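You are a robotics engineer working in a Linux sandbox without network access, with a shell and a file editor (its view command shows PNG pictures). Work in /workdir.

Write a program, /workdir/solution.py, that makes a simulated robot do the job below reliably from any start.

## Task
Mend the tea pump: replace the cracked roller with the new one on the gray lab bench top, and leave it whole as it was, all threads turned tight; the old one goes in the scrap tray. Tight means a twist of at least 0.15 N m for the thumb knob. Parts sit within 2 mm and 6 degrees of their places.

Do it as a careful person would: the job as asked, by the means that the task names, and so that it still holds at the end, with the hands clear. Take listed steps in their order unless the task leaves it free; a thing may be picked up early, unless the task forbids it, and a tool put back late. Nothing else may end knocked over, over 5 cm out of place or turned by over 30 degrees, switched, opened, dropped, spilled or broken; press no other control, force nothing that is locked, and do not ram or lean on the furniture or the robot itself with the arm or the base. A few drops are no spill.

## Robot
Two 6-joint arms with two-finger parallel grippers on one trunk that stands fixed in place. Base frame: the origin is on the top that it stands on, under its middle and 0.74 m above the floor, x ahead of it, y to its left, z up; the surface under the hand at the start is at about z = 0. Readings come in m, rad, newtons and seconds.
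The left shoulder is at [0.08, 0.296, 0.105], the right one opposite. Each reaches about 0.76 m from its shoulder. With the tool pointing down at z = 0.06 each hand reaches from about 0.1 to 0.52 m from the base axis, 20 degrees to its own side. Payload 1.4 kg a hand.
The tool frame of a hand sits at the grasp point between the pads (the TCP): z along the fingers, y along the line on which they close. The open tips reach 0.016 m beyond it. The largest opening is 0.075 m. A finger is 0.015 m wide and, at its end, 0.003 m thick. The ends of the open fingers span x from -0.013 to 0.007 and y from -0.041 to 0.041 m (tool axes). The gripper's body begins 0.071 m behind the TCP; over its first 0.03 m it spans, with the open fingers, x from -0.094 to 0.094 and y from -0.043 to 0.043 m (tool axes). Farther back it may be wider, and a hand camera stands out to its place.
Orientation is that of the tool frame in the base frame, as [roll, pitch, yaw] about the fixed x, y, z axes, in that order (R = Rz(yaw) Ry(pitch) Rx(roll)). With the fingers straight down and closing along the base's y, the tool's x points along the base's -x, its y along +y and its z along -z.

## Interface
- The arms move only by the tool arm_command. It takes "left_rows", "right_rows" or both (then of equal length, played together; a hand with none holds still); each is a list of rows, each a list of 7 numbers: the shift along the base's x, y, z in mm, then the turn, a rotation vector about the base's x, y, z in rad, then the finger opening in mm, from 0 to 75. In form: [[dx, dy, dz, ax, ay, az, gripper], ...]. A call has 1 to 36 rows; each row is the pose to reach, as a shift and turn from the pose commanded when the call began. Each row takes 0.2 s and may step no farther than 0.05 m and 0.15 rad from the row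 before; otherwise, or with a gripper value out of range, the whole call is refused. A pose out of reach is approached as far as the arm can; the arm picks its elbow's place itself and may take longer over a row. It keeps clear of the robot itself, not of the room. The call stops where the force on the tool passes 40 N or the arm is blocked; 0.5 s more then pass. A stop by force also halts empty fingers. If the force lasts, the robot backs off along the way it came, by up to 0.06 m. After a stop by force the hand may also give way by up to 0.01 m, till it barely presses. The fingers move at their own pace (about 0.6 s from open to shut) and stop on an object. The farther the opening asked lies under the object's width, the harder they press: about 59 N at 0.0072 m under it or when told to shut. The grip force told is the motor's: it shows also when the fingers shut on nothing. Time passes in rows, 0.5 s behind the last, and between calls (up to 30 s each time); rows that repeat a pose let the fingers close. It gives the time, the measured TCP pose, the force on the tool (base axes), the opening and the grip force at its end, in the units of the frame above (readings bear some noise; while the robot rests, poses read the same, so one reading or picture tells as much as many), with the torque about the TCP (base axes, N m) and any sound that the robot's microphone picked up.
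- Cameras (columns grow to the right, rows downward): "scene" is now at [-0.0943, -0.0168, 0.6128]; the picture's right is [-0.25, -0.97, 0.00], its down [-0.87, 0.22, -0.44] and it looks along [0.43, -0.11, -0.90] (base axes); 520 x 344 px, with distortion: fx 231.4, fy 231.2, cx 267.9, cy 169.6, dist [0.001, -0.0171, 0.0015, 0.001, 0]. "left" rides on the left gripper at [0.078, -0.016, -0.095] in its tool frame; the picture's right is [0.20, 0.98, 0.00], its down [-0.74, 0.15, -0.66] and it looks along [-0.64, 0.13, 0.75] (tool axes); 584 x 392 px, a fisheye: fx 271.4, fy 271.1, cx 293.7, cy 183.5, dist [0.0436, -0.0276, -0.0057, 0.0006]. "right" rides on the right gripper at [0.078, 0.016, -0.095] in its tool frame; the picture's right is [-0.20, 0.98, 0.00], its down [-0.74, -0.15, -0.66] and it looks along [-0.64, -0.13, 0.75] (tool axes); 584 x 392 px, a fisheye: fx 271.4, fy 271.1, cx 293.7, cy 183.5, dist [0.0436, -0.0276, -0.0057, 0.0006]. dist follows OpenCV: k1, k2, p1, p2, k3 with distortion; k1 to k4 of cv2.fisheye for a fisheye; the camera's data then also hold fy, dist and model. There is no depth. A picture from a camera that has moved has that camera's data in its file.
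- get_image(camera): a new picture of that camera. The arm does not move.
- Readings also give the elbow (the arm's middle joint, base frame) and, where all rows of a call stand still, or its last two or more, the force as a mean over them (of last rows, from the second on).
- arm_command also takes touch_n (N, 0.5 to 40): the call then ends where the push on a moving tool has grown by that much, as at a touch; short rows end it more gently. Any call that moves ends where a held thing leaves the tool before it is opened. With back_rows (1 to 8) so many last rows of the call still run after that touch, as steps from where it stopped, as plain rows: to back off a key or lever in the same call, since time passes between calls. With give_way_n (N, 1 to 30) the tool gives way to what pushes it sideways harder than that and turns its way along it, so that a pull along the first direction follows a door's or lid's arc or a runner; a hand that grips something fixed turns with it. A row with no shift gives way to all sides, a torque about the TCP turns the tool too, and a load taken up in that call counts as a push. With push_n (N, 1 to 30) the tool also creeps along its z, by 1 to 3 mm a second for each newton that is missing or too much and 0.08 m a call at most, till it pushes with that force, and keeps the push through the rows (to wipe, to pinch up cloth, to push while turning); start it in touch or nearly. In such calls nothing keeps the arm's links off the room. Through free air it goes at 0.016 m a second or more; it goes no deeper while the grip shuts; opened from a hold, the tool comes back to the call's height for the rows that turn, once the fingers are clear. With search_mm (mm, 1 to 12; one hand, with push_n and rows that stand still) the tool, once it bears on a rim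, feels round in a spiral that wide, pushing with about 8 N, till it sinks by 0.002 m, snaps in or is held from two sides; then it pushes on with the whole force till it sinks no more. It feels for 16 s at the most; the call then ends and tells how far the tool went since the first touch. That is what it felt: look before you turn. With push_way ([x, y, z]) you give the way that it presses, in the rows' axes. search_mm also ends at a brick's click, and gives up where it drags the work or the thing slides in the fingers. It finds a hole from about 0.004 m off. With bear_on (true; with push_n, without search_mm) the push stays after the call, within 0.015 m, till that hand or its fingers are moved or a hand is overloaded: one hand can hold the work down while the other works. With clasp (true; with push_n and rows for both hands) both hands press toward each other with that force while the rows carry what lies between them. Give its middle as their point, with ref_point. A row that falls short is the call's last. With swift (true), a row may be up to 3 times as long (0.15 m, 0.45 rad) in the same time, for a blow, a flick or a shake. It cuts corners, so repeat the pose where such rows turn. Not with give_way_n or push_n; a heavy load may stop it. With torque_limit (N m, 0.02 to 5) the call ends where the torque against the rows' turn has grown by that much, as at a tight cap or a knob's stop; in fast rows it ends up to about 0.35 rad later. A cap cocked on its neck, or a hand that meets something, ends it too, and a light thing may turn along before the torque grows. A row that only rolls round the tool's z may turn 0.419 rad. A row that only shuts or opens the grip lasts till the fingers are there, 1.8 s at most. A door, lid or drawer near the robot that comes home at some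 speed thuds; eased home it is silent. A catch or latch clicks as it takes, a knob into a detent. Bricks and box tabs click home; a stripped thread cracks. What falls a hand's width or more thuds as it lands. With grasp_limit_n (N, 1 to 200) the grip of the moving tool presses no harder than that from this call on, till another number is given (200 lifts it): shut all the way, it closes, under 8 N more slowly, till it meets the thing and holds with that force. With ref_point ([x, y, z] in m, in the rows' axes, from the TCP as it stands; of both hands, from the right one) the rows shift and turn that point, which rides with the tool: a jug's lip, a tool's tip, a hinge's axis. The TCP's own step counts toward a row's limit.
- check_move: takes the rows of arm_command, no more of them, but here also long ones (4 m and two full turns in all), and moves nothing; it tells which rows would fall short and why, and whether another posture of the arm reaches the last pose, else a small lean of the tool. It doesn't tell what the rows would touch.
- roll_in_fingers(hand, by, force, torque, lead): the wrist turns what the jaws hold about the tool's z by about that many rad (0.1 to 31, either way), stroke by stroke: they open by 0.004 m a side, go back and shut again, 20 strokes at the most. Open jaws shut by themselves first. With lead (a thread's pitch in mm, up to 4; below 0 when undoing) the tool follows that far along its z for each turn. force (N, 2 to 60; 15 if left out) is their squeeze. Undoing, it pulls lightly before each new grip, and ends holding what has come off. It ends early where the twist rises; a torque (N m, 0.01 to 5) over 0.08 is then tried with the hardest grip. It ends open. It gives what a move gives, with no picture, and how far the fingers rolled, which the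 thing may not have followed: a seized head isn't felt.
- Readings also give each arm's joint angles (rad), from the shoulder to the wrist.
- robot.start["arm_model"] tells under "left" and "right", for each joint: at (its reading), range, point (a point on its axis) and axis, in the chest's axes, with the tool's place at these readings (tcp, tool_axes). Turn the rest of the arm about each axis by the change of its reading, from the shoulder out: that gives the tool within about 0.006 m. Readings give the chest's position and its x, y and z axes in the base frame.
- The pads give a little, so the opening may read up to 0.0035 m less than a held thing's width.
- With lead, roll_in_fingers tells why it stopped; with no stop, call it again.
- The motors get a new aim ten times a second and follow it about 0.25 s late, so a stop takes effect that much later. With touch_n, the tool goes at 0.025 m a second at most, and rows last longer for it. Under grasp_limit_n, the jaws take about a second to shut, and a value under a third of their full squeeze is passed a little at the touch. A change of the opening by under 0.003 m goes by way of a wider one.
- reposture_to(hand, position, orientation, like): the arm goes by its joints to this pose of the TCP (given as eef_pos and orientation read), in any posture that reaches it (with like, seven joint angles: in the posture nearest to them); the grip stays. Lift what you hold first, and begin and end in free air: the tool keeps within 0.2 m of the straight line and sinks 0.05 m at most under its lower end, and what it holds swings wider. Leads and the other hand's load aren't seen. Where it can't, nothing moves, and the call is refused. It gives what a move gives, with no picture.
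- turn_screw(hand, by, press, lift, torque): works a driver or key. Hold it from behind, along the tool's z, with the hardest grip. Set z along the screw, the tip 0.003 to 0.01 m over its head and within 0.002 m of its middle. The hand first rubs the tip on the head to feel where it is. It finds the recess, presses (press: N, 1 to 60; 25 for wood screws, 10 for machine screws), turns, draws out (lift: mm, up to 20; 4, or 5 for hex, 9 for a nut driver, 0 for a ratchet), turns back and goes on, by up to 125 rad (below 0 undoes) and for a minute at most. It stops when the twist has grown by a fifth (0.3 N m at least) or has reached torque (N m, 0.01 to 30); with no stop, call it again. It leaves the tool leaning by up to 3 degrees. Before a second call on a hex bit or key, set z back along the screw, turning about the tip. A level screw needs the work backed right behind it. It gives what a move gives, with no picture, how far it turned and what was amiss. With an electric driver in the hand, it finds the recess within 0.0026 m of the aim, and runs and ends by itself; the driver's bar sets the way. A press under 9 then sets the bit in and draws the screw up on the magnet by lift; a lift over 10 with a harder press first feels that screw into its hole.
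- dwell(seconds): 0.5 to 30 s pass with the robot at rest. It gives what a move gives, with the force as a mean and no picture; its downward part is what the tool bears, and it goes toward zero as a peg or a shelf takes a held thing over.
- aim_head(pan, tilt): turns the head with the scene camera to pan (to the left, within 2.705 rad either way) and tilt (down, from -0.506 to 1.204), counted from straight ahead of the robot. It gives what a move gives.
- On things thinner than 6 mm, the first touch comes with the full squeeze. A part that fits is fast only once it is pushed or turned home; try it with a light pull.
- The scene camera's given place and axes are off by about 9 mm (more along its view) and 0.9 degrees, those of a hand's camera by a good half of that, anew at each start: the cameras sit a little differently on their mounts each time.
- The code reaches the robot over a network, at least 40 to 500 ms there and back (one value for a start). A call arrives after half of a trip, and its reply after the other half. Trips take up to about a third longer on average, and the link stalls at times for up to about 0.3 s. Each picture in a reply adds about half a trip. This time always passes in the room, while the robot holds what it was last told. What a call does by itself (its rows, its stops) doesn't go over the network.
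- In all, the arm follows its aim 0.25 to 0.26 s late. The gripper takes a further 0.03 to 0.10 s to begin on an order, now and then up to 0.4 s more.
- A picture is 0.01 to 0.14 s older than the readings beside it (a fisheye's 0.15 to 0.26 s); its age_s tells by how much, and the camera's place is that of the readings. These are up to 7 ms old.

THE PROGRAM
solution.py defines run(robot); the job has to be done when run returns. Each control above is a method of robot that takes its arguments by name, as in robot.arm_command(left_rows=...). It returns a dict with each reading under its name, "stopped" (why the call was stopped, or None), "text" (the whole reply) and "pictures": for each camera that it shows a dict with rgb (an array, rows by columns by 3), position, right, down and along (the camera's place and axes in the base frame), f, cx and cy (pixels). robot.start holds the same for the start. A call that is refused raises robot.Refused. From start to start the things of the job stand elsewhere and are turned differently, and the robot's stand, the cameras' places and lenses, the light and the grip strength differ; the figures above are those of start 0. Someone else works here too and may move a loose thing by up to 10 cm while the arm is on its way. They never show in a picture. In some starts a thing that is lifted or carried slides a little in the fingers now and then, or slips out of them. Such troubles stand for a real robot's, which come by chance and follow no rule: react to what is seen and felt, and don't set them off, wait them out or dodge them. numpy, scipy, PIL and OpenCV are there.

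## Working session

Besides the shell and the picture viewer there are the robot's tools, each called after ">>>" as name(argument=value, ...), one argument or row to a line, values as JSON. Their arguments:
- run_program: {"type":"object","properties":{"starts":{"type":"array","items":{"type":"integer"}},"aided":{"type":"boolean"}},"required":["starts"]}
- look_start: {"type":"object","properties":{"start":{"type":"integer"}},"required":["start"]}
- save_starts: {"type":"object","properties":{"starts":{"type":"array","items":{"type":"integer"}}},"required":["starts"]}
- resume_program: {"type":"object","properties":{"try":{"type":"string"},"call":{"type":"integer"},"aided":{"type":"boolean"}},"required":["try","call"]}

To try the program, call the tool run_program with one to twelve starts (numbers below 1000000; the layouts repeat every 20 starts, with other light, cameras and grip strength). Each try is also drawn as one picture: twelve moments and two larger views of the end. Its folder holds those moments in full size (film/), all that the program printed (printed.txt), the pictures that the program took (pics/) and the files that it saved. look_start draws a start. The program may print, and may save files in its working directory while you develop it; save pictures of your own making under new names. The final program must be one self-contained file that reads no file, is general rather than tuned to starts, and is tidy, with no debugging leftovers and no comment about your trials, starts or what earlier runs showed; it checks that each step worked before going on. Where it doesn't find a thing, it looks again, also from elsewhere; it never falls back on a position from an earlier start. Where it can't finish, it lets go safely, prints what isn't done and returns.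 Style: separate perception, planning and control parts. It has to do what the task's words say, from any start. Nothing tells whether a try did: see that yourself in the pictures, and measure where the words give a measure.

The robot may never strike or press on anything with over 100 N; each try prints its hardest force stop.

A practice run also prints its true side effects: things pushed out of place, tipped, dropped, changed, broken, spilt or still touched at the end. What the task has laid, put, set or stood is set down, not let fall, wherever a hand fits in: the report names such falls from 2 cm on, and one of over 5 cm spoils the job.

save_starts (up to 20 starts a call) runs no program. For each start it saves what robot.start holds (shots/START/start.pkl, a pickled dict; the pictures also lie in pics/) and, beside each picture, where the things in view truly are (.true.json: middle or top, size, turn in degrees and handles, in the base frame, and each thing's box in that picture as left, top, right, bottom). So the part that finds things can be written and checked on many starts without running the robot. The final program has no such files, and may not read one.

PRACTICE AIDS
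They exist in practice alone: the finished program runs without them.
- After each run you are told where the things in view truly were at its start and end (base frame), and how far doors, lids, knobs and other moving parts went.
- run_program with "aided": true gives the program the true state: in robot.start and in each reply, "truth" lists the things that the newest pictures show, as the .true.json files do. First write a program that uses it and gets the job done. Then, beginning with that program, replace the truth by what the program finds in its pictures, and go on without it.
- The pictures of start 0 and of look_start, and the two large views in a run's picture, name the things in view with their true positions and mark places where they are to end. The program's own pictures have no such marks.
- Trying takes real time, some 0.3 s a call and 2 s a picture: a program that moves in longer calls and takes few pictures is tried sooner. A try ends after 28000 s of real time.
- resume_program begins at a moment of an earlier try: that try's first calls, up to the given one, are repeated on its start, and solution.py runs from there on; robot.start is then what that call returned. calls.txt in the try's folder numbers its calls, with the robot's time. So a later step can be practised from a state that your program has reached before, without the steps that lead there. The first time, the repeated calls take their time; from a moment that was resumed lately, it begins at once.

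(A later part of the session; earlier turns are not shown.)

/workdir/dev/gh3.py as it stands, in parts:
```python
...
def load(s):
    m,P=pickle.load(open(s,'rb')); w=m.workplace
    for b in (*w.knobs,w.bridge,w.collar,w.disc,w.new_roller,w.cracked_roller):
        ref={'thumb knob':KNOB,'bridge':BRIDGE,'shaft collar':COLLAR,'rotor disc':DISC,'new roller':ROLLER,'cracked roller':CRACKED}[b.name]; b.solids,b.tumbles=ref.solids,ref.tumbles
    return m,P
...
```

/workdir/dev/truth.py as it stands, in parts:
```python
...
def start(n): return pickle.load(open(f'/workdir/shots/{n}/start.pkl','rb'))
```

>>> run_program(
  starts=[232,233,234,235,236,237,238,239,240,241,242,243],
)

```text
start 232: the program ran to its end; ended at 1019 s after 395 calls; force stops 0; side effects: none; picture: runs/037_start232/film.png
truly, at the start (base frame, m): roller middle [0.066, -0.065, 0.012], turned -85.0 degrees; rotor disc middle [0.185, -0.075, 0.093], turned -90.0 degrees; bearing bridge middle [0.185, -0.075, 0.112], turned -90.0 degrees; thumb knob middle [0.185, -0.019, 0.123], turned -90.0 degrees; thumb knob middle [0.185, -0.131, 0.123], turned -90.0 degrees; cracked roller middle [0.166, -0.075, 0.077], turned -90.0 degrees; scrap tray top [0.168, -0.233, 0.004], turned -89.0 degrees; sample cup middle [0.335, -0.383, 0.049], turned -90.0 degrees; sample cup middle [0.335, -0.458, 0.049], turned -90.0 degrees; cup lid middle [0.23, -0.377, 0.007], turned -90.0 degrees; leaflet middle [0.457, 0.074, 0.133], turned -103.0 degrees; sample cup middle [0.335, -0.533, 0.049], turned -90.0 degrees; scrap tray middle [0.168, -0.233, 0.013], turned -89.0 degrees; leaflet middle [0.529, -0.595, 0.133], turned -90.0 degrees; sample cup middle [0.335, -0.608, 0.049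], turned -90.0 degrees; tasting board middle [0.185, -0.595, 0.016], turned -90.0 degrees
truly, at the end (base frame, m): roller middle [0.166, -0.075, 0.077], turned -160.0 degrees; roller middle [0.194, -0.058, 0.077], turned -90.0 degrees; rotor disc middle [0.185, -0.075, 0.093], turned -90.0 degrees; bearing bridge middle [0.184, -0.074, 0.112], turned -90.0 degrees; shaft collar middle [0.185, -0.075, 0.102], turned -103.0 degrees; thumb knob middle [0.185, -0.019, 0.123], turned -151.0 degrees; thumb knob middle [0.185, -0.131, 0.123], turned -86.0 degrees; cracked roller middle [0.168, -0.233, 0.016], turned 104.0 degrees; scrap tray top [0.168, -0.234, 0.004], turned -89.0 degrees; sample cup middle [0.335, -0.383, 0.049], turned -90.0 degrees; cup lid middle [0.23, -0.377, 0.007], turned -90.0 degrees; scrap tray middle [0.168, -0.234, 0.013], turned -89.0 degrees; cup lid middle [0.143, -0.377, 0.007], turned -90.0 degrees; sample cup middle [0.335, -0.458, 0.049], turned -90.0 degrees; sample cup middle [0.335, -0.533, 0.049], turned -90.0 degrees; leaflet middle [0.457, 0.074, 0.133], turned -103.0 degrees
The pump is mended.

start 233: the program ran to its end; ended at 964 s after 368 calls; force stops 0; side effects: none; picture: runs/037_start233/film.png
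truly, at the start (base frame, m): roller middle [0.159, 0.051, 0.012], turned -124.0 degrees; rotor disc middle [0.285, 0.075, 0.093], turned -90.0 degrees; bearing bridge middle [0.285, 0.075, 0.112], turned -90.0 degrees; thumb knob middle [0.285, 0.131, 0.123], turned -90.0 degrees; thumb knob middle [0.285, 0.019, 0.123], turned -90.0 degrees; cracked roller middle [0.266, 0.075, 0.077], turned -90.0 degrees; scrap tray top [0.289, -0.097, 0.004], turned -62.0 degrees; sample cup middle [0.435, -0.308, 0.049], turned -90.0 degrees; sample cup middle [0.435, -0.233, 0.049], turned -90.0 degrees; sample cup middle [0.435, -0.383, 0.049], turned -90.0 degrees; cup lid middle [0.33, -0.227, 0.007], turned -90.0 degrees; sample cup middle [0.435, -0.458, 0.049], turned -90.0 degrees; cup lid middle [0.243, -0.227, 0.007], turned -90.0 degrees; tasting board middle [0.285, -0.445, 0.016], turned -90.0 degrees; scrap tray middle [0.289, -0.097, 0.013], turned -62.0 degrees; leaflet middle [0.557, 0.084, 0.133], turned -88.0 degrees
truly, at the end (base frame, m): roller middle [0.266, 0.075, 0.077], turned 176.0 degrees; rotor disc middle [0.285, 0.075, 0.093], turned -90.0 degrees; bearing bridge middle [0.285, 0.074, 0.112], turned -90.0 degrees; thumb knob middle [0.285, 0.131, 0.123], turned -38.0 degrees; thumb knob middle [0.285, 0.019, 0.123], turned -42.0 degrees; cracked roller middle [0.287, -0.098, 0.016], turned -45.0 degrees; scrap tray top [0.289, -0.097, 0.004], turned -62.0 degrees; cup lid middle [0.243, -0.227, 0.007], turned -90.0 degrees; cup lid middle [0.33, -0.227, 0.007], turned -90.0 degrees; sample cup middle [0.435, -0.308, 0.049], turned -90.0 degrees; sample cup middle [0.435, -0.233, 0.049], turned -90.0 degrees; tasting board middle [0.285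, -0.445, 0.016], turned -90.0 degrees; sample cup middle [0.435, -0.383, 0.049], turned -90.0 degrees; scrap tray middle [0.289, -0.097, 0.013], turned -62.0 degrees; sample cup middle [0.435, -0.458, 0.049], turned -90.0 degrees; reusable straw middle [0.445, -0.558, 0.055], turned -90.0 degrees
The pump is mended.

start 234: the program ran to its end; ended at 1010 s after 370 calls; force stops 0; side effects: none; picture: runs/037_start234/film.png
truly, at the start (base frame, m): roller middle [0.257, 0.162, 0.012], turned -12.0 degrees; rotor disc middle [0.285, -0.025, 0.093], turned -90.0 degrees; bearing bridge middle [0.285, -0.025, 0.112], turned -90.0 degrees; thumb knob middle [0.285, 0.031, 0.123], turned -90.0 degrees; thumb knob middle [0.285, -0.081, 0.123], turned -90.0 degrees; cracked roller middle [0.266, -0.025, 0.077], turned -90.0 degrees; scrap tray top [0.297, -0.218, 0.004], turned -93.0 degrees; sample cup middle [0.435, -0.333, 0.049], turned -90.0 degrees; cup lid middle [0.33, -0.327, 0.007], turned -90.0 degrees; sample cup middle [0.435, -0.408, 0.049], turned -90.0 degrees; scrap tray middle [0.297, -0.218, 0.013], turned -93.0 degrees; cup lid middle [0.243, -0.327, 0.007], turned -90.0 degrees; sample cup middle [0.435, -0.483, 0.049], turned -90.0 degrees; leaflet middle [0.56, 0.106, 0.133], turned -87.0 degrees; sample cup middle [0.435, -0.558, 0.049], turned -90.0 degrees; tasting board middle [0.285, -0.545, 0.016], turned -90.0 degrees
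truly, at the end (base frame, m): roller middle [0.266, -0.025, 0.077], turned 18.0 degrees; roller middle [0.295, -0.041, 0.077], turned -90.0 degrees; roller middle [0.295, -0.008, 0.077], turned -91.0 degrees; rotor disc middle [0.285, -0.025, 0.093], turned -89.0 degrees; bearing bridge middle [0.285, -0.025, 0.112], turned -90.0 degrees; shaft collar middle [0.285, -0.025, 0.102], turned -73.0 degrees; thumb knob middle [0.285, 0.031, 0.123], turned -20.0 degrees; thumb knob middle [0.285, -0.081, 0.123], turned -60.0 degrees; cracked roller middle [0.298, -0.218, 0.016], turned -75.0 degrees; scrap tray top [0.297, -0.218, 0.004], turned -93.0 degrees; cup lid middle [0.243, -0.327, 0.007], turned -90.0 degrees; cup lid middle [0.33, -0.327, 0.007], turned -90.0 degrees; scrap tray middle [0.297, -0.218, 0.013], turned -93.0 degrees; sample cup middle [0.435, -0.333, 0.049], turned -90.0 degrees; sample cup middle [0.435, -0.408, 0.049], turned -90.0 degrees; sample cup middle [0.435, -0.483, 0.049], turned -90.0 degrees
The pump is mended.

start 235: the program ran to its end; ended at 901 s after 380 calls; force stops 0; side effects: none; picture: runs/037_start235/film.png
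truly, at the start (base frame, m): roller middle [0.176, -0.001, 0.012], turned 44.0 degrees; roller middle [0.294, 0.091, 0.077], turned -90.0 degrees; rotor disc middle [0.285, 0.075, 0.093], turned -90.0 degrees; bearing bridge middle [0.285, 0.075, 0.112], turned -90.0 degrees; thumb knob middle [0.285, 0.131, 0.123], turned -90.0 degrees; thumb knob middle [0.285, 0.019, 0.123], turned -90.0 degrees; cracked roller middle [0.266, 0.075, 0.077], turned -90.0 degrees; scrap tray top [0.297, -0.104, 0.004], turned 62.0 degrees; sample cup middle [0.435, -0.308, 0.049], turned -90.0 degrees; sample cup middle [0.435, -0.233, 0.049], turned -90.0 degrees; sample cup middle [0.435, -0.383, 0.049], turned -90.0 degrees; cup lid middle [0.33, -0.227, 0.007], turned -90.0 degrees; sample cup middle [0.435, -0.458, 0.049], turned -90.0 degrees; cup lid middle [0.243, -0.227, 0.007], turned -90.0 degrees; tasting board middle [0.285, -0.445, 0.016], turned -90.0 degrees; scrap tray middle [0.297, -0.104, 0.013], turned 62.0 degrees
truly, at the end (base frame, m): roller middle [0.266, 0.075, 0.077], turned 119.0 degrees; roller middle [0.295, 0.059, 0.077], turned -90.0 degrees; roller middle [0.295, 0.092, 0.077], turned -90.0 degrees; rotor disc middle [0.285, 0.075, 0.093], turned -90.0 degrees; bearing bridge middle [0.285, 0.076, 0.112], turned -90.0 degrees; thumb knob middle [0.285, 0.131, 0.123], turned -49.0 degrees; thumb knob middle [0.285, 0.019, 0.123], turned -69.0 degrees; cracked roller middle [0.297, -0.103, 0.016], turned -45.0 degrees; scrap tray top [0.297, -0.104, 0.004], turned 62.0 degrees; cup lid middle [0.243, -0.227, 0.007], turned -90.0 degrees; cup lid middle [0.33, -0.227, 0.007], turned -90.0 degrees; tasting board middle [0.285, -0.445, 0.016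], turned -90.0 degrees; sample cup middle [0.435, -0.308, 0.049], turned -90.0 degrees; sample cup middle [0.435, -0.233, 0.049], turned -90.0 degrees; sample cup middle [0.435, -0.383, 0.049], turned -90.0 degrees; scrap tray middle [0.297, -0.104, 0.013], turned 62.0 degrees
The pump is mended.

start 236: the program ran to its end; ended at 1016 s after 379 calls; force stops 0; side effects: none; picture: runs/037_start236/film.png
truly, at the start (base frame, m): roller middle [0.431, 0.157, 0.012], turned -76.0 degrees; rotor disc middle [0.285, 0.075, 0.093], turned -90.0 degrees; bearing bridge middle [0.285, 0.075, 0.112], turned -90.0 degrees; thumb knob middle [0.285, 0.131, 0.123], turned -90.0 degrees; thumb knob middle [0.285, 0.019, 0.123], turned -90.0 degrees; cracked roller middle [0.266, 0.075, 0.077], turned -90.0 degrees; scrap tray top [0.286, -0.071, 0.004], turned -88.0 degrees; sample cup middle [0.435, -0.308, 0.049], turned -90.0 degrees; sample cup middle [0.435, -0.233, 0.049], turned -90.0 degrees; sample cup middle [0.435, -0.383, 0.049], turned -90.0 degrees; cup lid middle [0.33, -0.227, 0.007], turned -90.0 degrees; sample cup middle [0.435, -0.458, 0.049], turned -90.0 degrees; cup lid middle [0.243, -0.227, 0.007], turned -90.0 degrees; tasting board middle [0.285, -0.445, 0.016], turned -90.0 degrees; leaflet middle [0.596, 0.153, 0.133], turned -98.0 degrees; leaflet middle [0.629, -0.445, 0.133], turned -90.0 degrees
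truly, at the end (base frame, m): roller middle [0.266, 0.075, 0.077], turned -45.0 degrees; roller middle [0.295, 0.059, 0.077], turned -90.0 degrees; roller middle [0.295, 0.092, 0.077], turned -91.0 degrees; rotor disc middle [0.285, 0.075, 0.093], turned -90.0 degrees; bearing bridge middle [0.284, 0.075, 0.112], turned -90.0 degrees; thumb knob middle [0.285, 0.131, 0.123], turned -53.0 degrees; thumb knob middle [0.285, 0.019, 0.123], turned -36.0 degrees; cracked roller middle [0.286, -0.069, 0.016], turned -105.0 degrees; scrap tray top [0.286, -0.071, 0.004], turned -88.0 degrees; cup lid middle [0.243, -0.227, 0.007], turned -90.0 degrees; cup lid middle [0.33, -0.227, 0.007], turned -90.0 degrees; tasting board middle [0.285, -0.445, 0.016], turned -90.0 degrees; sample cup middle [0.435, -0.308, 0.049], turned -90.0 degrees; sample cup middle [0.435, -0.233, 0.049], turned -90.0 degrees; sample cup middle [0.435, -0.383, 0.049], turned -90.0 degrees; sample cup middle [0.435, -0.458, 0.049], turned -90.0 degrees
The pump is mended.

start 237: the program ran to its end; ended at 961 s after 392 calls; force stops 0; side effects: none; picture: runs/037_start237/film.png
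truly, at the start (base frame, m): roller middle [0.137, 0.209, 0.012], turned -82.0 degrees; rotor disc middle [0.285, 0.075, 0.093], turned -90.0 degrees; bearing bridge middle [0.285, 0.075, 0.112], turned -90.0 degrees; thumb knob middle [0.285, 0.131, 0.123], turned -90.0 degrees; thumb knob middle [0.285, 0.019, 0.123], turned -90.0 degrees; cracked roller middle [0.266, 0.075, 0.077], turned -90.0 degrees; scrap tray top [0.205, -0.083, 0.004], turned -113.0 degrees; sample cup middle [0.435, -0.308, 0.049], turned -90.0 degrees; sample cup middle [0.435, -0.233, 0.049], turned -90.0 degrees; sample cup middle [0.435, -0.383, 0.049], turned -90.0 degrees; cup lid middle [0.33, -0.227, 0.007], turned -90.0 degrees; sample cup middle [0.435, -0.458, 0.049], turned -90.0 degrees; cup lid middle [0.243, -0.227, 0.007], turned -90.0 degrees; tasting board middle [0.285, -0.445, 0.016], turned -90.0 degrees; leaflet middle [0.629, -0.445, 0.133], turned -90.0 degrees; reusable straw middle [0.445, -0.558, 0.055], turned -90.0 degrees
truly, at the end (base frame, m): roller middle [0.266, 0.075, 0.077], turned 127.0 degrees; roller middle [0.295, 0.058, 0.077], turned -90.0 degrees; roller middle [0.295, 0.091, 0.077], turned -90.0 degrees; rotor disc middle [0.285, 0.075, 0.093], turned -90.0 degrees; bearing bridge middle [0.285, 0.075, 0.112], turned 90.0 degrees; thumb knob middle [0.285, 0.131, 0.123], turned -91.0 degrees; thumb knob middle [0.285, 0.019, 0.123], turned -51.0 degrees; cracked roller middle [0.206, -0.082, 0.016], turned 90.0 degrees; scrap tray top [0.205, -0.083, 0.004], turned -113.0 degrees; cup lid middle [0.243, -0.227, 0.007], turned -90.0 degrees; cup lid middle [0.33, -0.227, 0.007], turned -90.0 degrees; tasting board middle [0.285, -0.445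, 0.016], turned -90.0 degrees; sample cup middle [0.435, -0.308, 0.049], turned -90.0 degrees; sample cup middle [0.435, -0.233, 0.049], turned -90.0 degrees; sample cup middle [0.435, -0.383, 0.049], turned -90.0 degrees; scrap tray middle [0.205, -0.083, 0.013], turned -113.0 degrees
Setback: the bridge left the fingers.
The pump is mended.

start 238: the program ran to its end; ended at 1105 s after 388 calls; force stops 0; side effects: none; picture: runs/037_start238/film.png
truly, at the start (base frame, m): roller middle [0.28, 0.106, 0.012], turned -137.0 degrees; rotor disc middle [0.285, -0.025, 0.093], turned -90.0 degrees; bearing bridge middle [0.285, -0.025, 0.112], turned -90.0 degrees; thumb knob middle [0.285, 0.031, 0.123], turned -90.0 degrees; thumb knob middle [0.285, -0.081, 0.123], turned -90.0 degrees; cracked roller middle [0.266, -0.025, 0.077], turned -90.0 degrees; scrap tray top [0.284, -0.174, 0.004], turned -113.0 degrees; sample cup middle [0.435, -0.333, 0.049], turned -90.0 degrees; cup lid middle [0.33, -0.327, 0.007], turned -90.0 degrees; sample cup middle [0.435, -0.408, 0.049], turned -90.0 degrees; cup lid middle [0.243, -0.327, 0.007], turned -90.0 degrees; scrap tray middle [0.284, -0.174, 0.013], turned -113.0 degrees; sample cup middle [0.435, -0.483, 0.049], turned -90.0 degrees; sample cup middle [0.435, -0.558, 0.049], turned -90.0 degrees; tasting board middle [0.285, -0.545, 0.016], turned -90.0 degrees; leaflet middle [0.579, -0.054, 0.133], turned -99.0 degrees
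truly, at the end (base frame, m): roller middle [0.266, -0.025, 0.077], turned -137.0 degrees; roller middle [0.294, -0.041, 0.077], turned -90.0 degrees; roller middle [0.294, -0.008, 0.077], turned -90.0 degrees; rotor disc middle [0.285, -0.025, 0.093], turned -90.0 degrees; bearing bridge middle [0.284, -0.025, 0.112], turned -90.0 degrees; shaft collar middle [0.285, -0.025, 0.102], turned 165.0 degrees; thumb knob middle [0.285, 0.031, 0.123], turned -26.0 degrees; thumb knob middle [0.285, -0.081, 0.123], turned -57.0 degrees; cracked roller middle [0.285, -0.173, 0.016], turned 137.0 degrees; scrap tray top [0.284, -0.174, 0.004], turned -113.0 degrees; cup lid middle [0.243, -0.327, 0.007], turned -90.0 degrees; cup lid middle [0.33, -0.327, 0.007], turned -90.0 degrees; scrap tray middle [0.284, -0.174, 0.013], turned -113.0 degrees; sample cup middle [0.435, -0.333, 0.049], turned -90.0 degrees; sample cup middle [0.435, -0.408, 0.049], turned -90.0 degrees; sample cup middle [0.435, -0.483, 0.049], turned -90.0 degrees
The pump is mended.

start 239: the program ran to its end; ended at 920 s after 376 calls; force stops 0; side effects: none; picture: runs/037_start239/film.png
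truly, at the start (base frame, m): roller middle [0.156, 0.099, 0.012], turned -159.0 degrees; rotor disc middle [0.285, 0.075, 0.093], turned -90.0 degrees; bearing bridge middle [0.285, 0.075, 0.112], turned -90.0 degrees; thumb knob middle [0.285, 0.131, 0.123], turned -90.0 degrees; thumb knob middle [0.285, 0.019, 0.123], turned -90.0 degrees; cracked roller middle [0.266, 0.075, 0.077], turned -90.0 degrees; scrap tray top [0.224, -0.09, 0.004], turned 59.0 degrees; sample cup middle [0.435, -0.308, 0.049], turned -90.0 degrees; sample cup middle [0.435, -0.233, 0.049], turned -90.0 degrees; sample cup middle [0.435, -0.383, 0.049], turned -90.0 degrees; cup lid middle [0.33, -0.227, 0.007], turned -90.0 degrees; sample cup middle [0.435, -0.458, 0.049], turned -90.0 degrees; cup lid middle [0.243, -0.227, 0.007], turned -90.0 degrees; tasting board middle [0.285, -0.445, 0.016], turned -90.0 degrees; leaflet middle [0.629, -0.445, 0.133], turned -90.0 degrees; reusable straw middle [0.445, -0.558, 0.055], turned -90.0 degrees
truly, at the end (base frame, m): roller middle [0.266, 0.075, 0.077], turned 126.0 degrees; roller middle [0.294, 0.059, 0.077], turned -90.0 degrees; roller middle [0.294, 0.092, 0.077], turned -90.0 degrees; rotor disc middle [0.285, 0.075, 0.093], turned -90.0 degrees; bearing bridge middle [0.285, 0.074, 0.112], turned -90.0 degrees; thumb knob middle [0.285, 0.131, 0.123], turned -47.0 degrees; thumb knob middle [0.285, 0.019, 0.123], turned 81.0 degrees; cracked roller middle [0.222, -0.089, 0.016], turned -47.0 degrees; scrap tray top [0.224, -0.09, 0.004], turned 59.0 degrees; cup lid middle [0.243, -0.227, 0.007], turned -90.0 degrees; cup lid middle [0.33, -0.227, 0.007], turned -90.0 degrees; tasting board middle [0.285, -0.445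, 0.016], turned -90.0 degrees; sample cup middle [0.435, -0.308, 0.049], turned -90.0 degrees; sample cup middle [0.435, -0.233, 0.049], turned -90.0 degrees; sample cup middle [0.435, -0.383, 0.049], turned -90.0 degrees; scrap tray middle [0.224, -0.09, 0.013], turned 59.0 degrees
The pump is mended.

start 240: the program ran to its end; ended at 887 s after 355 calls; force stops 0; side effects: none; picture: runs/037_start240/film.png
truly, at the start (base frame, m): roller middle [0.278, 0.053, 0.012], turned 44.0 degrees; rotor disc middle [0.285, -0.075, 0.093], turned -90.0 degrees; bearing bridge middle [0.285, -0.075, 0.112], turned -90.0 degrees; thumb knob middle [0.285, -0.019, 0.123], turned -90.0 degrees; thumb knob middle [0.285, -0.131, 0.123], turned -90.0 degrees; cracked roller middle [0.266, -0.075, 0.077], turned -90.0 degrees; scrap tray top [0.22, -0.221, 0.004], turned -118.0 degrees; sample cup middle [0.435, -0.383, 0.049], turned -90.0 degrees; cup lid middle [0.33, -0.377, 0.007], turned -90.0 degrees; sample cup middle [0.435, -0.458, 0.049], turned -90.0 degrees; leaflet middle [0.478, 0.043, 0.133], turned -91.0 degrees; cup lid middle [0.243, -0.377, 0.007], turned -90.0 degrees; scrap tray middle [0.22, -0.221, 0.013], turned -118.0 degrees; sample cup middle [0.435, -0.533, 0.049], turned -90.0 degrees; sample cup middle [0.435, -0.608, 0.049], turned -90.0 degrees; tasting board middle [0.285, -0.595, 0.016], turned -90.0 degrees
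truly, at the end (base frame, m): roller middle [0.266, -0.075, 0.077], turned 44.0 degrees; roller middle [0.294, -0.092, 0.077], turned -90.0 degrees; rotor disc middle [0.285, -0.075, 0.093], turned -90.0 degrees; bearing bridge middle [0.284, -0.075, 0.112], turned -90.0 degrees; thumb knob middle [0.285, -0.019, 0.123], turned -5.0 degrees; thumb knob middle [0.285, -0.131, 0.123], turned -37.0 degrees; cracked roller middle [0.221, -0.22, 0.016], turned -75.0 degrees; scrap tray top [0.22, -0.221, 0.004], turned -118.0 degrees; cup lid middle [0.243, -0.377, 0.007], turned -90.0 degrees; scrap tray middle [0.22, -0.221, 0.013], turned -118.0 degrees; cup lid middle [0.33, -0.377, 0.007], turned -90.0 degrees; sample cup middle [0.435, -0.383, 0.049], turned -90.0 degrees; sample cup middle [0.435, -0.458, 0.049], turned -90.0 degrees; sample cup middle [0.435, -0.533, 0.049], turned -90.0 degrees; tasting board middle [0.285, -0.595, 0.016], turned -90.0 degrees; leaflet middle [0.478, 0.043, 0.133], turned -91.0 degrees
The pump is mended.

start 241: the program ran to its end; ended at 1018 s after 388 calls; force stops 0; side effects: none; picture: runs/037_start241/film.png
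truly, at the start (base frame, m): roller middle [0.107, 0.081, 0.012], turned -138.0 degrees; roller middle [0.294, -0.141, 0.077], turned -90.0 degrees; rotor disc middle [0.285, -0.125, 0.093], turned -90.0 degrees; bearing bridge middle [0.285, -0.125, 0.112], turned -90.0 degrees; thumb knob middle [0.285, -0.069, 0.123], turned -90.0 degrees; thumb knob middle [0.285, -0.181, 0.123], turned -90.0 degrees; cracked roller middle [0.266, -0.125, 0.077], turned -90.0 degrees; scrap tray top [0.319, 0.044, 0.004], turned -108.0 degrees; sample cup middle [0.435, -0.433, 0.049], turned -90.0 degrees; cup lid middle [0.33, -0.427, 0.007], turned -90.0 degrees; sample cup middle [0.435, -0.508, 0.049], turned -90.0 degrees; cup lid middle [0.243, -0.427, 0.007], turned -90.0 degrees; scrap tray middle [0.319, 0.044, 0.013], turned -108.0 degrees; sample cup middle [0.435, -0.583, 0.049], turned -90.0 degrees; leaflet middle [0.567, -0.038, 0.133], turned -95.0 degrees; sample cup middle [0.435, -0.658, 0.049], turned -90.0 degrees
truly, at the end (base frame, m): roller middle [0.266, -0.125, 0.077], turned 12.0 degrees; roller middle [0.295, -0.141, 0.077], turned -90.0 degrees; roller middle [0.295, -0.108, 0.077], turned -91.0 degrees; rotor disc middle [0.285, -0.125, 0.093], turned -90.0 degrees; bearing bridge middle [0.285, -0.124, 0.112], turned -90.0 degrees; shaft collar middle [0.285, -0.125, 0.102], turned -75.0 degrees; thumb knob middle [0.285, -0.069, 0.123], turned -28.0 degrees; thumb knob middle [0.285, -0.181, 0.123], turned -78.0 degrees; cracked roller middle [0.32, 0.042, 0.016], turned 75.0 degrees; scrap tray top [0.319, 0.044, 0.004], turned -108.0 degrees; cup lid middle [0.243, -0.427, 0.007], turned -90.0 degrees; cup lid middle [0.33, -0.427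, 0.007], turned -90.0 degrees; sample cup middle [0.435, -0.433, 0.049], turned -90.0 degrees; sample cup middle [0.435, -0.508, 0.049], turned -90.0 degrees; scrap tray middle [0.319, 0.044, 0.013], turned -108.0 degrees; sample cup middle [0.435, -0.583, 0.049], turned -90.0 degrees
The pump is mended.

start 242: the program ran to its end; ended at 1104 s after 380 calls; force stops 0; side effects: none; picture: runs/037_start242/film.png
truly, at the start (base frame, m): roller middle [0.297, -0.102, 0.012], turned 107.0 degrees; rotor disc middle [0.185, -0.125, 0.093], turned -90.0 degrees; bearing bridge middle [0.185, -0.125, 0.112], turned -90.0 degrees; thumb knob middle [0.185, -0.069, 0.123], turned -90.0 degrees; thumb knob middle [0.185, -0.181, 0.123], turned -90.0 degrees; cracked roller middle [0.166, -0.125, 0.077], turned -90.0 degrees; scrap tray top [0.231, -0.276, 0.004], turned -81.0 degrees; sample cup middle [0.335, -0.433, 0.049], turned -90.0 degrees; scrap tray middle [0.231, -0.276, 0.013], turned -81.0 degrees; sample cup middle [0.335, -0.508, 0.049], turned -90.0 degrees; cup lid middle [0.23, -0.427, 0.007], turned -90.0 degrees; leaflet middle [0.465, -0.007, 0.133], turned -79.0 degrees; sample cup middle [0.335, -0.583, 0.049], turned -90.0 degrees; cup lid middle [0.143, -0.427, 0.007], turned -90.0 degrees; leaflet middle [0.529, -0.645, 0.133], turned -90.0 degrees; sample cup middle [0.335, -0.658, 0.049], turned -90.0 degrees
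truly, at the end (base frame, m): roller middle [0.166, -0.125, 0.077], turned -31.0 degrees; roller middle [0.195, -0.109, 0.077], turned -90.0 degrees; rotor disc middle [0.185, -0.125, 0.093], turned -89.0 degrees; bearing bridge middle [0.186, -0.125, 0.112], turned -90.0 degrees; thumb knob middle [0.185, -0.069, 0.123], turned -37.0 degrees; thumb knob middle [0.185, -0.181, 0.123], turned -44.0 degrees; cracked roller middle [0.231, -0.275, 0.016], turned -164.0 degrees; scrap tray top [0.231, -0.276, 0.004], turned -81.0 degrees; scrap tray middle [0.231, -0.276, 0.013], turned -81.0 degrees; sample cup middle [0.335, -0.433, 0.049], turned -90.0 degrees; cup lid middle [0.23, -0.427, 0.007], turned -90.0 degrees; cup lid middle [0.143, -0.427, 0.007], turned -90.0 degrees; sample cup middle [0.335, -0.508, 0.049], turned -90.0 degrees; sample cup middle [0.335, -0.583, 0.049], turned -90.0 degrees; leaflet middle [0.465, -0.007, 0.133], turned -79.0 degrees; sample cup middle [0.335, -0.658, 0.049], turned -90.0 degrees
The pump is mended.

start 243: the program ran to its end; ended at 964 s after 376 calls; force stops 0; side effects: none; picture: runs/037_start243/film.png
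truly, at the start (base frame, m): roller middle [0.143, 0.015, 0.012], turned 63.0 degrees; rotor disc middle [0.285, -0.025, 0.093], turned -90.0 degrees; bearing bridge middle [0.285, -0.025, 0.112], turned -90.0 degrees; thumb knob middle [0.285, 0.031, 0.123], turned -90.0 degrees; thumb knob middle [0.285, -0.081, 0.123], turned -90.0 degrees; scrap tray top [0.4, -0.177, 0.004], turned -92.0 degrees; sample cup middle [0.435, -0.333, 0.049], turned -90.0 degrees; cup lid middle [0.33, -0.327, 0.007], turned -90.0 degrees; sample cup middle [0.435, -0.408, 0.049], turned -90.0 degrees; scrap tray middle [0.4, -0.177, 0.013], turned -92.0 degrees; cup lid middle [0.243, -0.327, 0.007], turned -90.0 degrees; sample cup middle [0.435, -0.483, 0.049], turned -90.0 degrees; sample cup middle [0.435, -0.558, 0.049], turned -90.0 degrees; leaflet middle [0.598, -0.095, 0.133], turned -86.0 degrees; tasting board middle [0.285, -0.545, 0.016], turned -90.0 degrees; leaflet middle [0.629, -0.545, 0.133], turned -90.0 degrees
truly, at the end (base frame, m): roller middle [0.266, -0.025, 0.077], turned 143.0 degrees; roller middle [0.294, -0.041, 0.077], turned -90.0 degrees; rotor disc middle [0.285, -0.025, 0.093], turned -90.0 degrees; bearing bridge middle [0.285, -0.024, 0.112], turned -90.0 degrees; shaft collar middle [0.285, -0.025, 0.102], turned -135.0 degrees; thumb knob middle [0.285, 0.031, 0.123], turned -51.0 degrees; thumb knob middle [0.285, -0.081, 0.123], turned -56.0 degrees; cracked roller middle [0.399, -0.176, 0.016], turned -90.0 degrees; scrap tray top [0.4, -0.177, 0.004], turned -92.0 degrees; cup lid middle [0.243, -0.327, 0.007], turned -90.0 degrees; cup lid middle [0.33, -0.327, 0.007], turned -90.0 degrees; sample cup middle [0.435, -0.333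, 0.049], turned -90.0 degrees; sample cup middle [0.435, -0.408, 0.049], turned -90.0 degrees; scrap tray middle [0.4, -0.177, 0.013], turned -92.0 degrees; sample cup middle [0.435, -0.483, 0.049], turned -90.0 degrees; tasting board middle [0.285, -0.545, 0.016], turned -90.0 degrees
The pump is mended.
```

View /workdir/runs/037_start237/film.png

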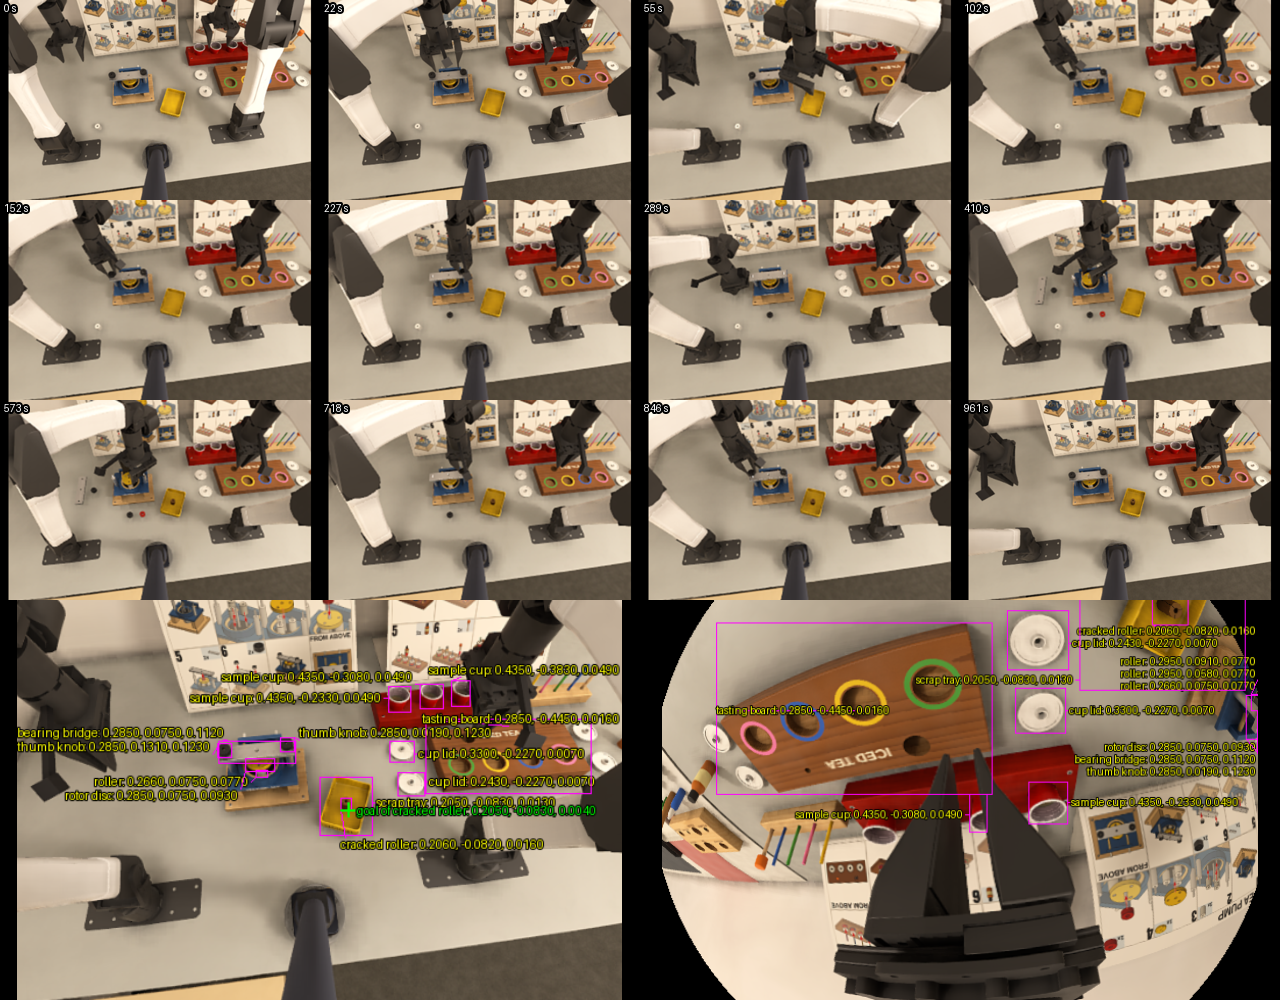

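```bash
cd /workdir && ls runs/037_start239 && ls runs/037_start239/pics | wc -l && tail -n 32 runs/037_start239/calls.txt | cut -c1-260; cat runs/037_start239/printed.txt
```

```text
calls.txt
film
film.png
pics
printed.txt
solution.py
206
345 806.6 s arm_command
346 806.7 s get_image
347 808.5 s arm_command
348 808.5 s get_image
349 810.1 s arm_command
350 811.5 s arm_command
351 812.8 s arm_command
352 815.2 s arm_command
353 821.7 s arm_command
354 831.2 s arm_command
355 833.2 s arm_command
356 842.3 s arm_command
357 851.2 s arm_command
358 860.1 s arm_command
359 869.4 s arm_command
360 878.1 s arm_command
361 887.0 s arm_command
362 895.5 s arm_command
363 898.2 s arm_command
364 899.6 s arm_command
365 900.8 s arm_command
366 902.7 s arm_command
367 904.7 s arm_command
368 906.3 s arm_command
369 907.9 s arm_command
370 909.5 s arm_command
371 911.1 s arm_command
372 912.5 s arm_command
373 913.6 s arm_command
374 915.8 s arm_command
375 915.9 s get_image
376 920.0 s arm_command
The pump is mended.
```

```bash
cd /workdir && python - <<'E'
for s in range(232,244):
    rows=[l.split() for l in open(f'runs/037_start{s}/calls.txt') if l[0].isdigit()]
    n=[int(r[0]) for r in rows]; t=[float(r[1]) for r in rows]; k=[r[3] for r in rows]
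    ends=[]; run=0
    for i in range(len(rows)):
        if k[i]=='arm_command': run+=1
        else:
            if run>=18: ends.append((n[i-run],n[i]))
            run=0
    print(s,ends)
    if s in(232,239):
        for a,b in ends[-2:]:
            i=n.index(b); print('   ',[(n[j],round(t[j]-t[j-1],1)) for j in range(i-14,i+1)])
E
cat > /tmp/probe.py <<'E'
def run(robot):
    for side in ("left", "right"):
        print(side, robot.start[f"{side}_wrist_torque"], robot.start[f"{side}_gripper_width"], robot.start[f"{side}_eef_pos"])
E
```

```text
232 [(35, 53), (324, 352), (368, 394)]
    [(338, 9.0), (339, 2.7), (340, 1.5), (341, 1.2), (342, 2.1), (343, 2.1), (344, 2.1), (345, 1.7), (346, 1.6), (347, 1.7), (348, 1.7), (349, 1.5), (350, 1.2), (351, 2.3), (352, 0.2)]
    [(380, 9.4), (381, 9.4), (382, 8.8), (383, 2.7), (384, 1.2), (385, 2.1), (386, 1.7), (387, 1.7), (388, 1.6), (389, 1.8), (390, 1.7), (391, 1.4), (392, 1.3), (393, 2.3), (394, 0.1)]
233 [(64, 84), (304, 326), (342, 367)]
234 [(65, 83), (306, 328), (348, 369)]
235 [(312, 337), (351, 379)]
236 [(307, 332), (350, 378)]
237 [(326, 348), (364, 391)]
238 [(321, 344), (362, 387)]
239 [(308, 331), (349, 375)]
    [(317, 9.0), (318, 8.9), (319, 2.8), (320, 1.3), (321, 1.2), (322, 2.0), (323, 2.0), (324, 2.0), (325, 1.6), (326, 1.6), (327, 1.6), (328, 1.4), (329, 1.1), (330, 2.2), (331, 0.1)]
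    [(361, 8.9), (362, 8.5), (363, 2.7), (364, 1.4), (365, 1.2), (366, 1.9), (367, 2.0), (368, 1.6), (369, 1.6), (370, 1.6), (371, 1.6), (372, 1.4), (373, 1.1), (374, 2.2), (375, 0.1)]
240 [(290, 315), (333, 354)]
241 [(33, 51), (321, 346), (365, 387)]
242 [(66, 84), (315, 337), (351, 379)]
243 [(63, 81), (301, 329), (348, 375)]
```

```bash
cd /workdir && cmp solution.py banked_037.py && cp /tmp/probe.py solution.py && cat solution.py
```

```text
def run(robot):
    for side in ("left", "right"):
        print(side, robot.start[f"{side}_wrist_torque"], robot.start[f"{side}_gripper_width"], robot.start[f"{side}_eef_pos"])
```

>>> resume_program(
  try="037_start239",
  call=327,
)

```text
start 239: the program ran to its end; ended at 772 s after 0 calls; force stops 0; side effects: pump nut1 is still touched; picture: runs/038_start239/film.png
truly, at the start (base frame, m): roller middle [0.156, 0.099, 0.012], turned -159.0 degrees; rotor disc middle [0.285, 0.075, 0.093], turned -90.0 degrees; bearing bridge middle [0.285, 0.075, 0.112], turned -90.0 degrees; thumb knob middle [0.285, 0.131, 0.123], turned -90.0 degrees; thumb knob middle [0.285, 0.019, 0.123], turned -90.0 degrees; cracked roller middle [0.266, 0.075, 0.077], turned -90.0 degrees; scrap tray top [0.224, -0.09, 0.004], turned 59.0 degrees; sample cup middle [0.435, -0.308, 0.049], turned -90.0 degrees; sample cup middle [0.435, -0.233, 0.049], turned -90.0 degrees; sample cup middle [0.435, -0.383, 0.049], turned -90.0 degrees; cup lid middle [0.33, -0.227, 0.007], turned -90.0 degrees; sample cup middle [0.435, -0.458, 0.049], turned -90.0 degrees; cup lid middle [0.243, -0.227, 0.007], turned -90.0 degrees; tasting board middle [0.285, -0.445, 0.016], turned -90.0 degrees; leaflet middle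 [0.629, -0.445, 0.133], turned -90.0 degrees; reusable straw middle [0.445, -0.558, 0.055], turned -90.0 degrees
truly, at the end (base frame, m): roller middle [0.266, 0.075, 0.077], turned 126.0 degrees; roller middle [0.294, 0.059, 0.077], turned -90.0 degrees; roller middle [0.294, 0.092, 0.077], turned -90.0 degrees; rotor disc middle [0.285, 0.075, 0.093], turned -90.0 degrees; bearing bridge middle [0.285, 0.074, 0.112], turned -90.0 degrees; thumb knob middle [0.285, 0.236, 0.007], turned -124.0 degrees; thumb knob middle [0.285, 0.019, 0.123], turned 81.0 degrees; cracked roller middle [0.222, -0.089, 0.016], turned -47.0 degrees; scrap tray top [0.224, -0.09, 0.004], turned 59.0 degrees; scrap tray middle [0.224, -0.09, 0.013], turned 59.0 degrees; cup lid middle [0.243, -0.227, 0.007], turned -90.0 degrees; cup lid middle [0.33, -0.227, 0.007], turned -90.0 degrees; tasting board middle [0.285, -0.445, 0.016], turned -90.0 degrees; leaflet middle [0.519, 0.036, 0.133], turned -100.0 degrees; sample cup middle [0.435, -0.308, 0.049], turned -90.0 degrees; sample cup middle [0.435, -0.233, 0.049], turned -90.0 degrees
left [-0.17, 0.27, 0.44] 0.0223 [0.2849, 0.0228, 0.1345]
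right [-0.01, -0.02, -0.04] 0.0122 [0.2374, -0.3061, 0.1808]
```

>>> resume_program(
  try="037_start232",
  call=390,
)

```text
start 232: the program ran to its end; ended at 1008 s after 0 calls; force stops 0; side effects: pump nut0 is still touched; picture: runs/039_start232/film.png
truly, at the start (base frame, m): roller middle [0.066, -0.065, 0.012], turned -85.0 degrees; rotor disc middle [0.185, -0.075, 0.093], turned -90.0 degrees; bearing bridge middle [0.185, -0.075, 0.112], turned -90.0 degrees; thumb knob middle [0.185, -0.019, 0.123], turned -90.0 degrees; thumb knob middle [0.185, -0.131, 0.123], turned -90.0 degrees; cracked roller middle [0.166, -0.075, 0.077], turned -90.0 degrees; scrap tray top [0.168, -0.233, 0.004], turned -89.0 degrees; sample cup middle [0.335, -0.383, 0.049], turned -90.0 degrees; sample cup middle [0.335, -0.458, 0.049], turned -90.0 degrees; cup lid middle [0.23, -0.377, 0.007], turned -90.0 degrees; leaflet middle [0.457, 0.074, 0.133], turned -103.0 degrees; sample cup middle [0.335, -0.533, 0.049], turned -90.0 degrees; scrap tray middle [0.168, -0.233, 0.013], turned -89.0 degrees; leaflet middle [0.529, -0.595, 0.133], turned -90.0 degrees; sample cup middle [0.335, -0.608, 0.049], turned -90.0 degrees; tasting board middle [0.185, -0.595, 0.016], turned -90.0 degrees
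truly, at the end (base frame, m): roller middle [0.166, -0.075, 0.077], turned -160.0 degrees; rotor disc middle [0.185, -0.075, 0.093], turned -90.0 degrees; bearing bridge middle [0.184, -0.074, 0.112], turned -90.0 degrees; thumb knob middle [0.185, -0.019, 0.123], turned -151.0 degrees; thumb knob middle [0.185, -0.131, 0.123], turned -86.0 degrees; cracked roller middle [0.168, -0.233, 0.016], turned 104.0 degrees; scrap tray top [0.168, -0.234, 0.004], turned -89.0 degrees; scrap tray middle [0.168, -0.234, 0.013], turned -89.0 degrees; leaflet middle [0.457, 0.074, 0.133], turned -103.0 degrees; cup lid middle [0.23, -0.377, 0.007], turned -90.0 degrees; sample cup middle [0.335, -0.383, 0.049], turned -90.0 degrees
left [0.04, 0.0, 0.0] 0.0119 [0.2454, 0.2817, 0.1803]
right [-0.02, 0.02, 0.44] 0.0225 [0.1799, -0.0045, 0.1374]
```

```bash
cd /workdir && cp banked_037.py solution.py && cmp solution.py runs/037_start237/solution.py && echo restored && awk '$2>285 && $2<385' runs/037_start237/calls.txt | tr '\n' ';' ; echo; ls runs/037_start237/pics | grep png | sed -n 25,55p | tr '\n' ' '; python - <<'E'
import json,glob
f=sorted(glob.glob('/workdir/runs/037_start237/pics/*.json'))[35]
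print(f, list(json.load(open(f)).keys()))
E
```

```text
restored
84 286.8 s arm_command;85 286.9 s get_image;86 289.4 s arm_command;87 290.8 s arm_command;88 291.9 s arm_command;89 294.1 s arm_command;90 294.2 s get_image;91 299.1 s arm_command;92 299.1 s get_image;93 300.7 s arm_command;94 300.7 s get_image;95 302.9 s arm_command;96 304.3 s arm_command;97 305.6 s arm_command;98 307.0 s arm_command;99 308.4 s arm_command;100 311.0 s arm_command;101 311.1 s get_image;102 314.5 s arm_command;103 315.7 s arm_command;104 317.2 s arm_command;105 320.7 s arm_command;106 320.8 s get_image;107 328.7 s arm_command;108 328.7 s get_image;109 338.5 s arm_command;110 338.6 s get_image;111 350.9 s arm_command;112 350.9 s get_image;113 353.1 s arm_command;114 353.1 s get_image;115 355.3 s arm_command;116 355.4 s get_image;117 356.9 s arm_command;118 360.0 s arm_command;119 360.0 s get_image;120 364.9 s arm_command;121 365.0 s get_image;122 367.4 s arm_command;123 367.4 s get_image;124 369.8 s arm_command;125 371.2 s arm_command;126 372.3 s arm_command;127 374.5 s arm_command;128 374.6 s get_image;129 380.8 s arm_command;130 380.9 s get_image;131 382.4 s arm_command;132 382.4 s get_image;133 384.6 s arm_command;
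082_left.png 084_left.png 086_left.png 109_left.png 111_left.png 113_left.png 119_left.png 121_left.png 123_left.png 131_left.png 136_left.png 139_left.png 141_left.png 144_left.png 146_left.png 148_left.png 151_left.png 153_left.png 155_left.png 161_left.png 163_left.png 165_left.png 169_left.png 174_left.png 176_left.png 181_left.png 183_left.png 186_left.png 192_left.png 195_left.png 197_left.png /workdir/runs/037_start237/pics/139_left.json ['position', 'right', 'down', 'along', 'f', 'cx', 'cy', 'fy', 'dist', 'model', 'age_s']
```

```bash
cd /workdir && python - <<'E'
import cv2,glob,numpy as np
fs=sorted(glob.glob('runs/037_start237/pics/*.png'))
fs=[f for f in fs if 146<=int(f.split('/')[-1][:3])<=197][:12]
ims=[]
for f in fs:
    im=cv2.resize(cv2.imread(f),(438,294)); cv2.putText(im,f.split('/')[-1],(5,20),0,0.6,(0,0,255),2); ims.append(im)
while len(ims)%3: ims.append(ims[0]*0)
cv2.imwrite('/tmp/s237.png',np.vstack([np.hstack(ims[i:i+3]) for i in range(0,len(ims),3)]))
E
```

```text
(no output)
```

View /tmp/s237.png

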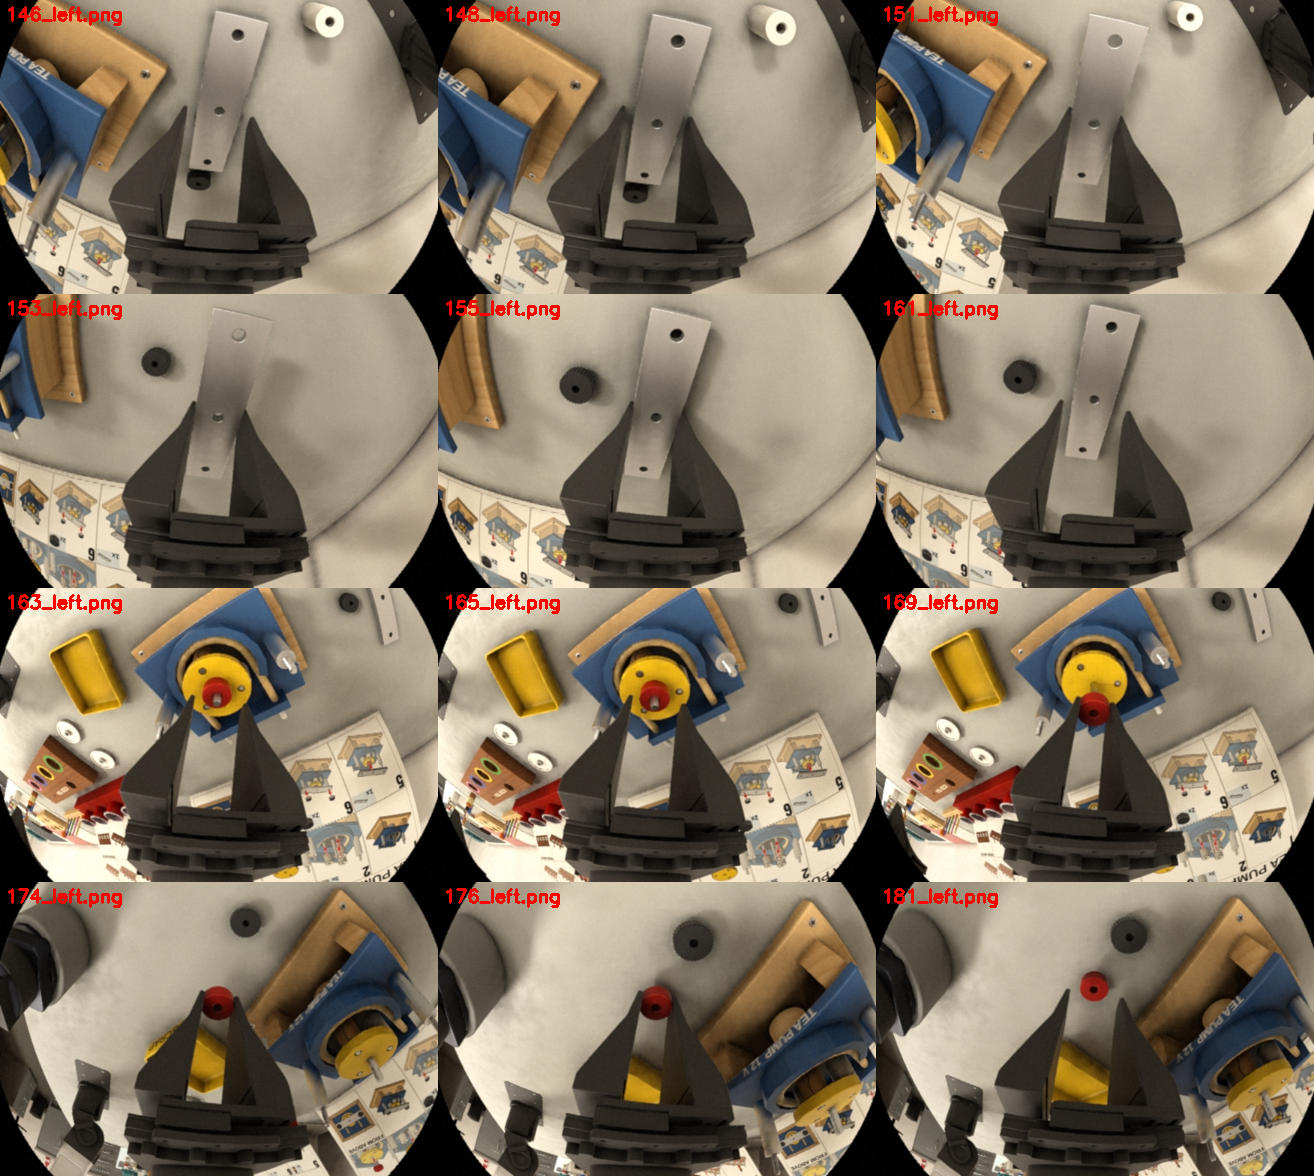

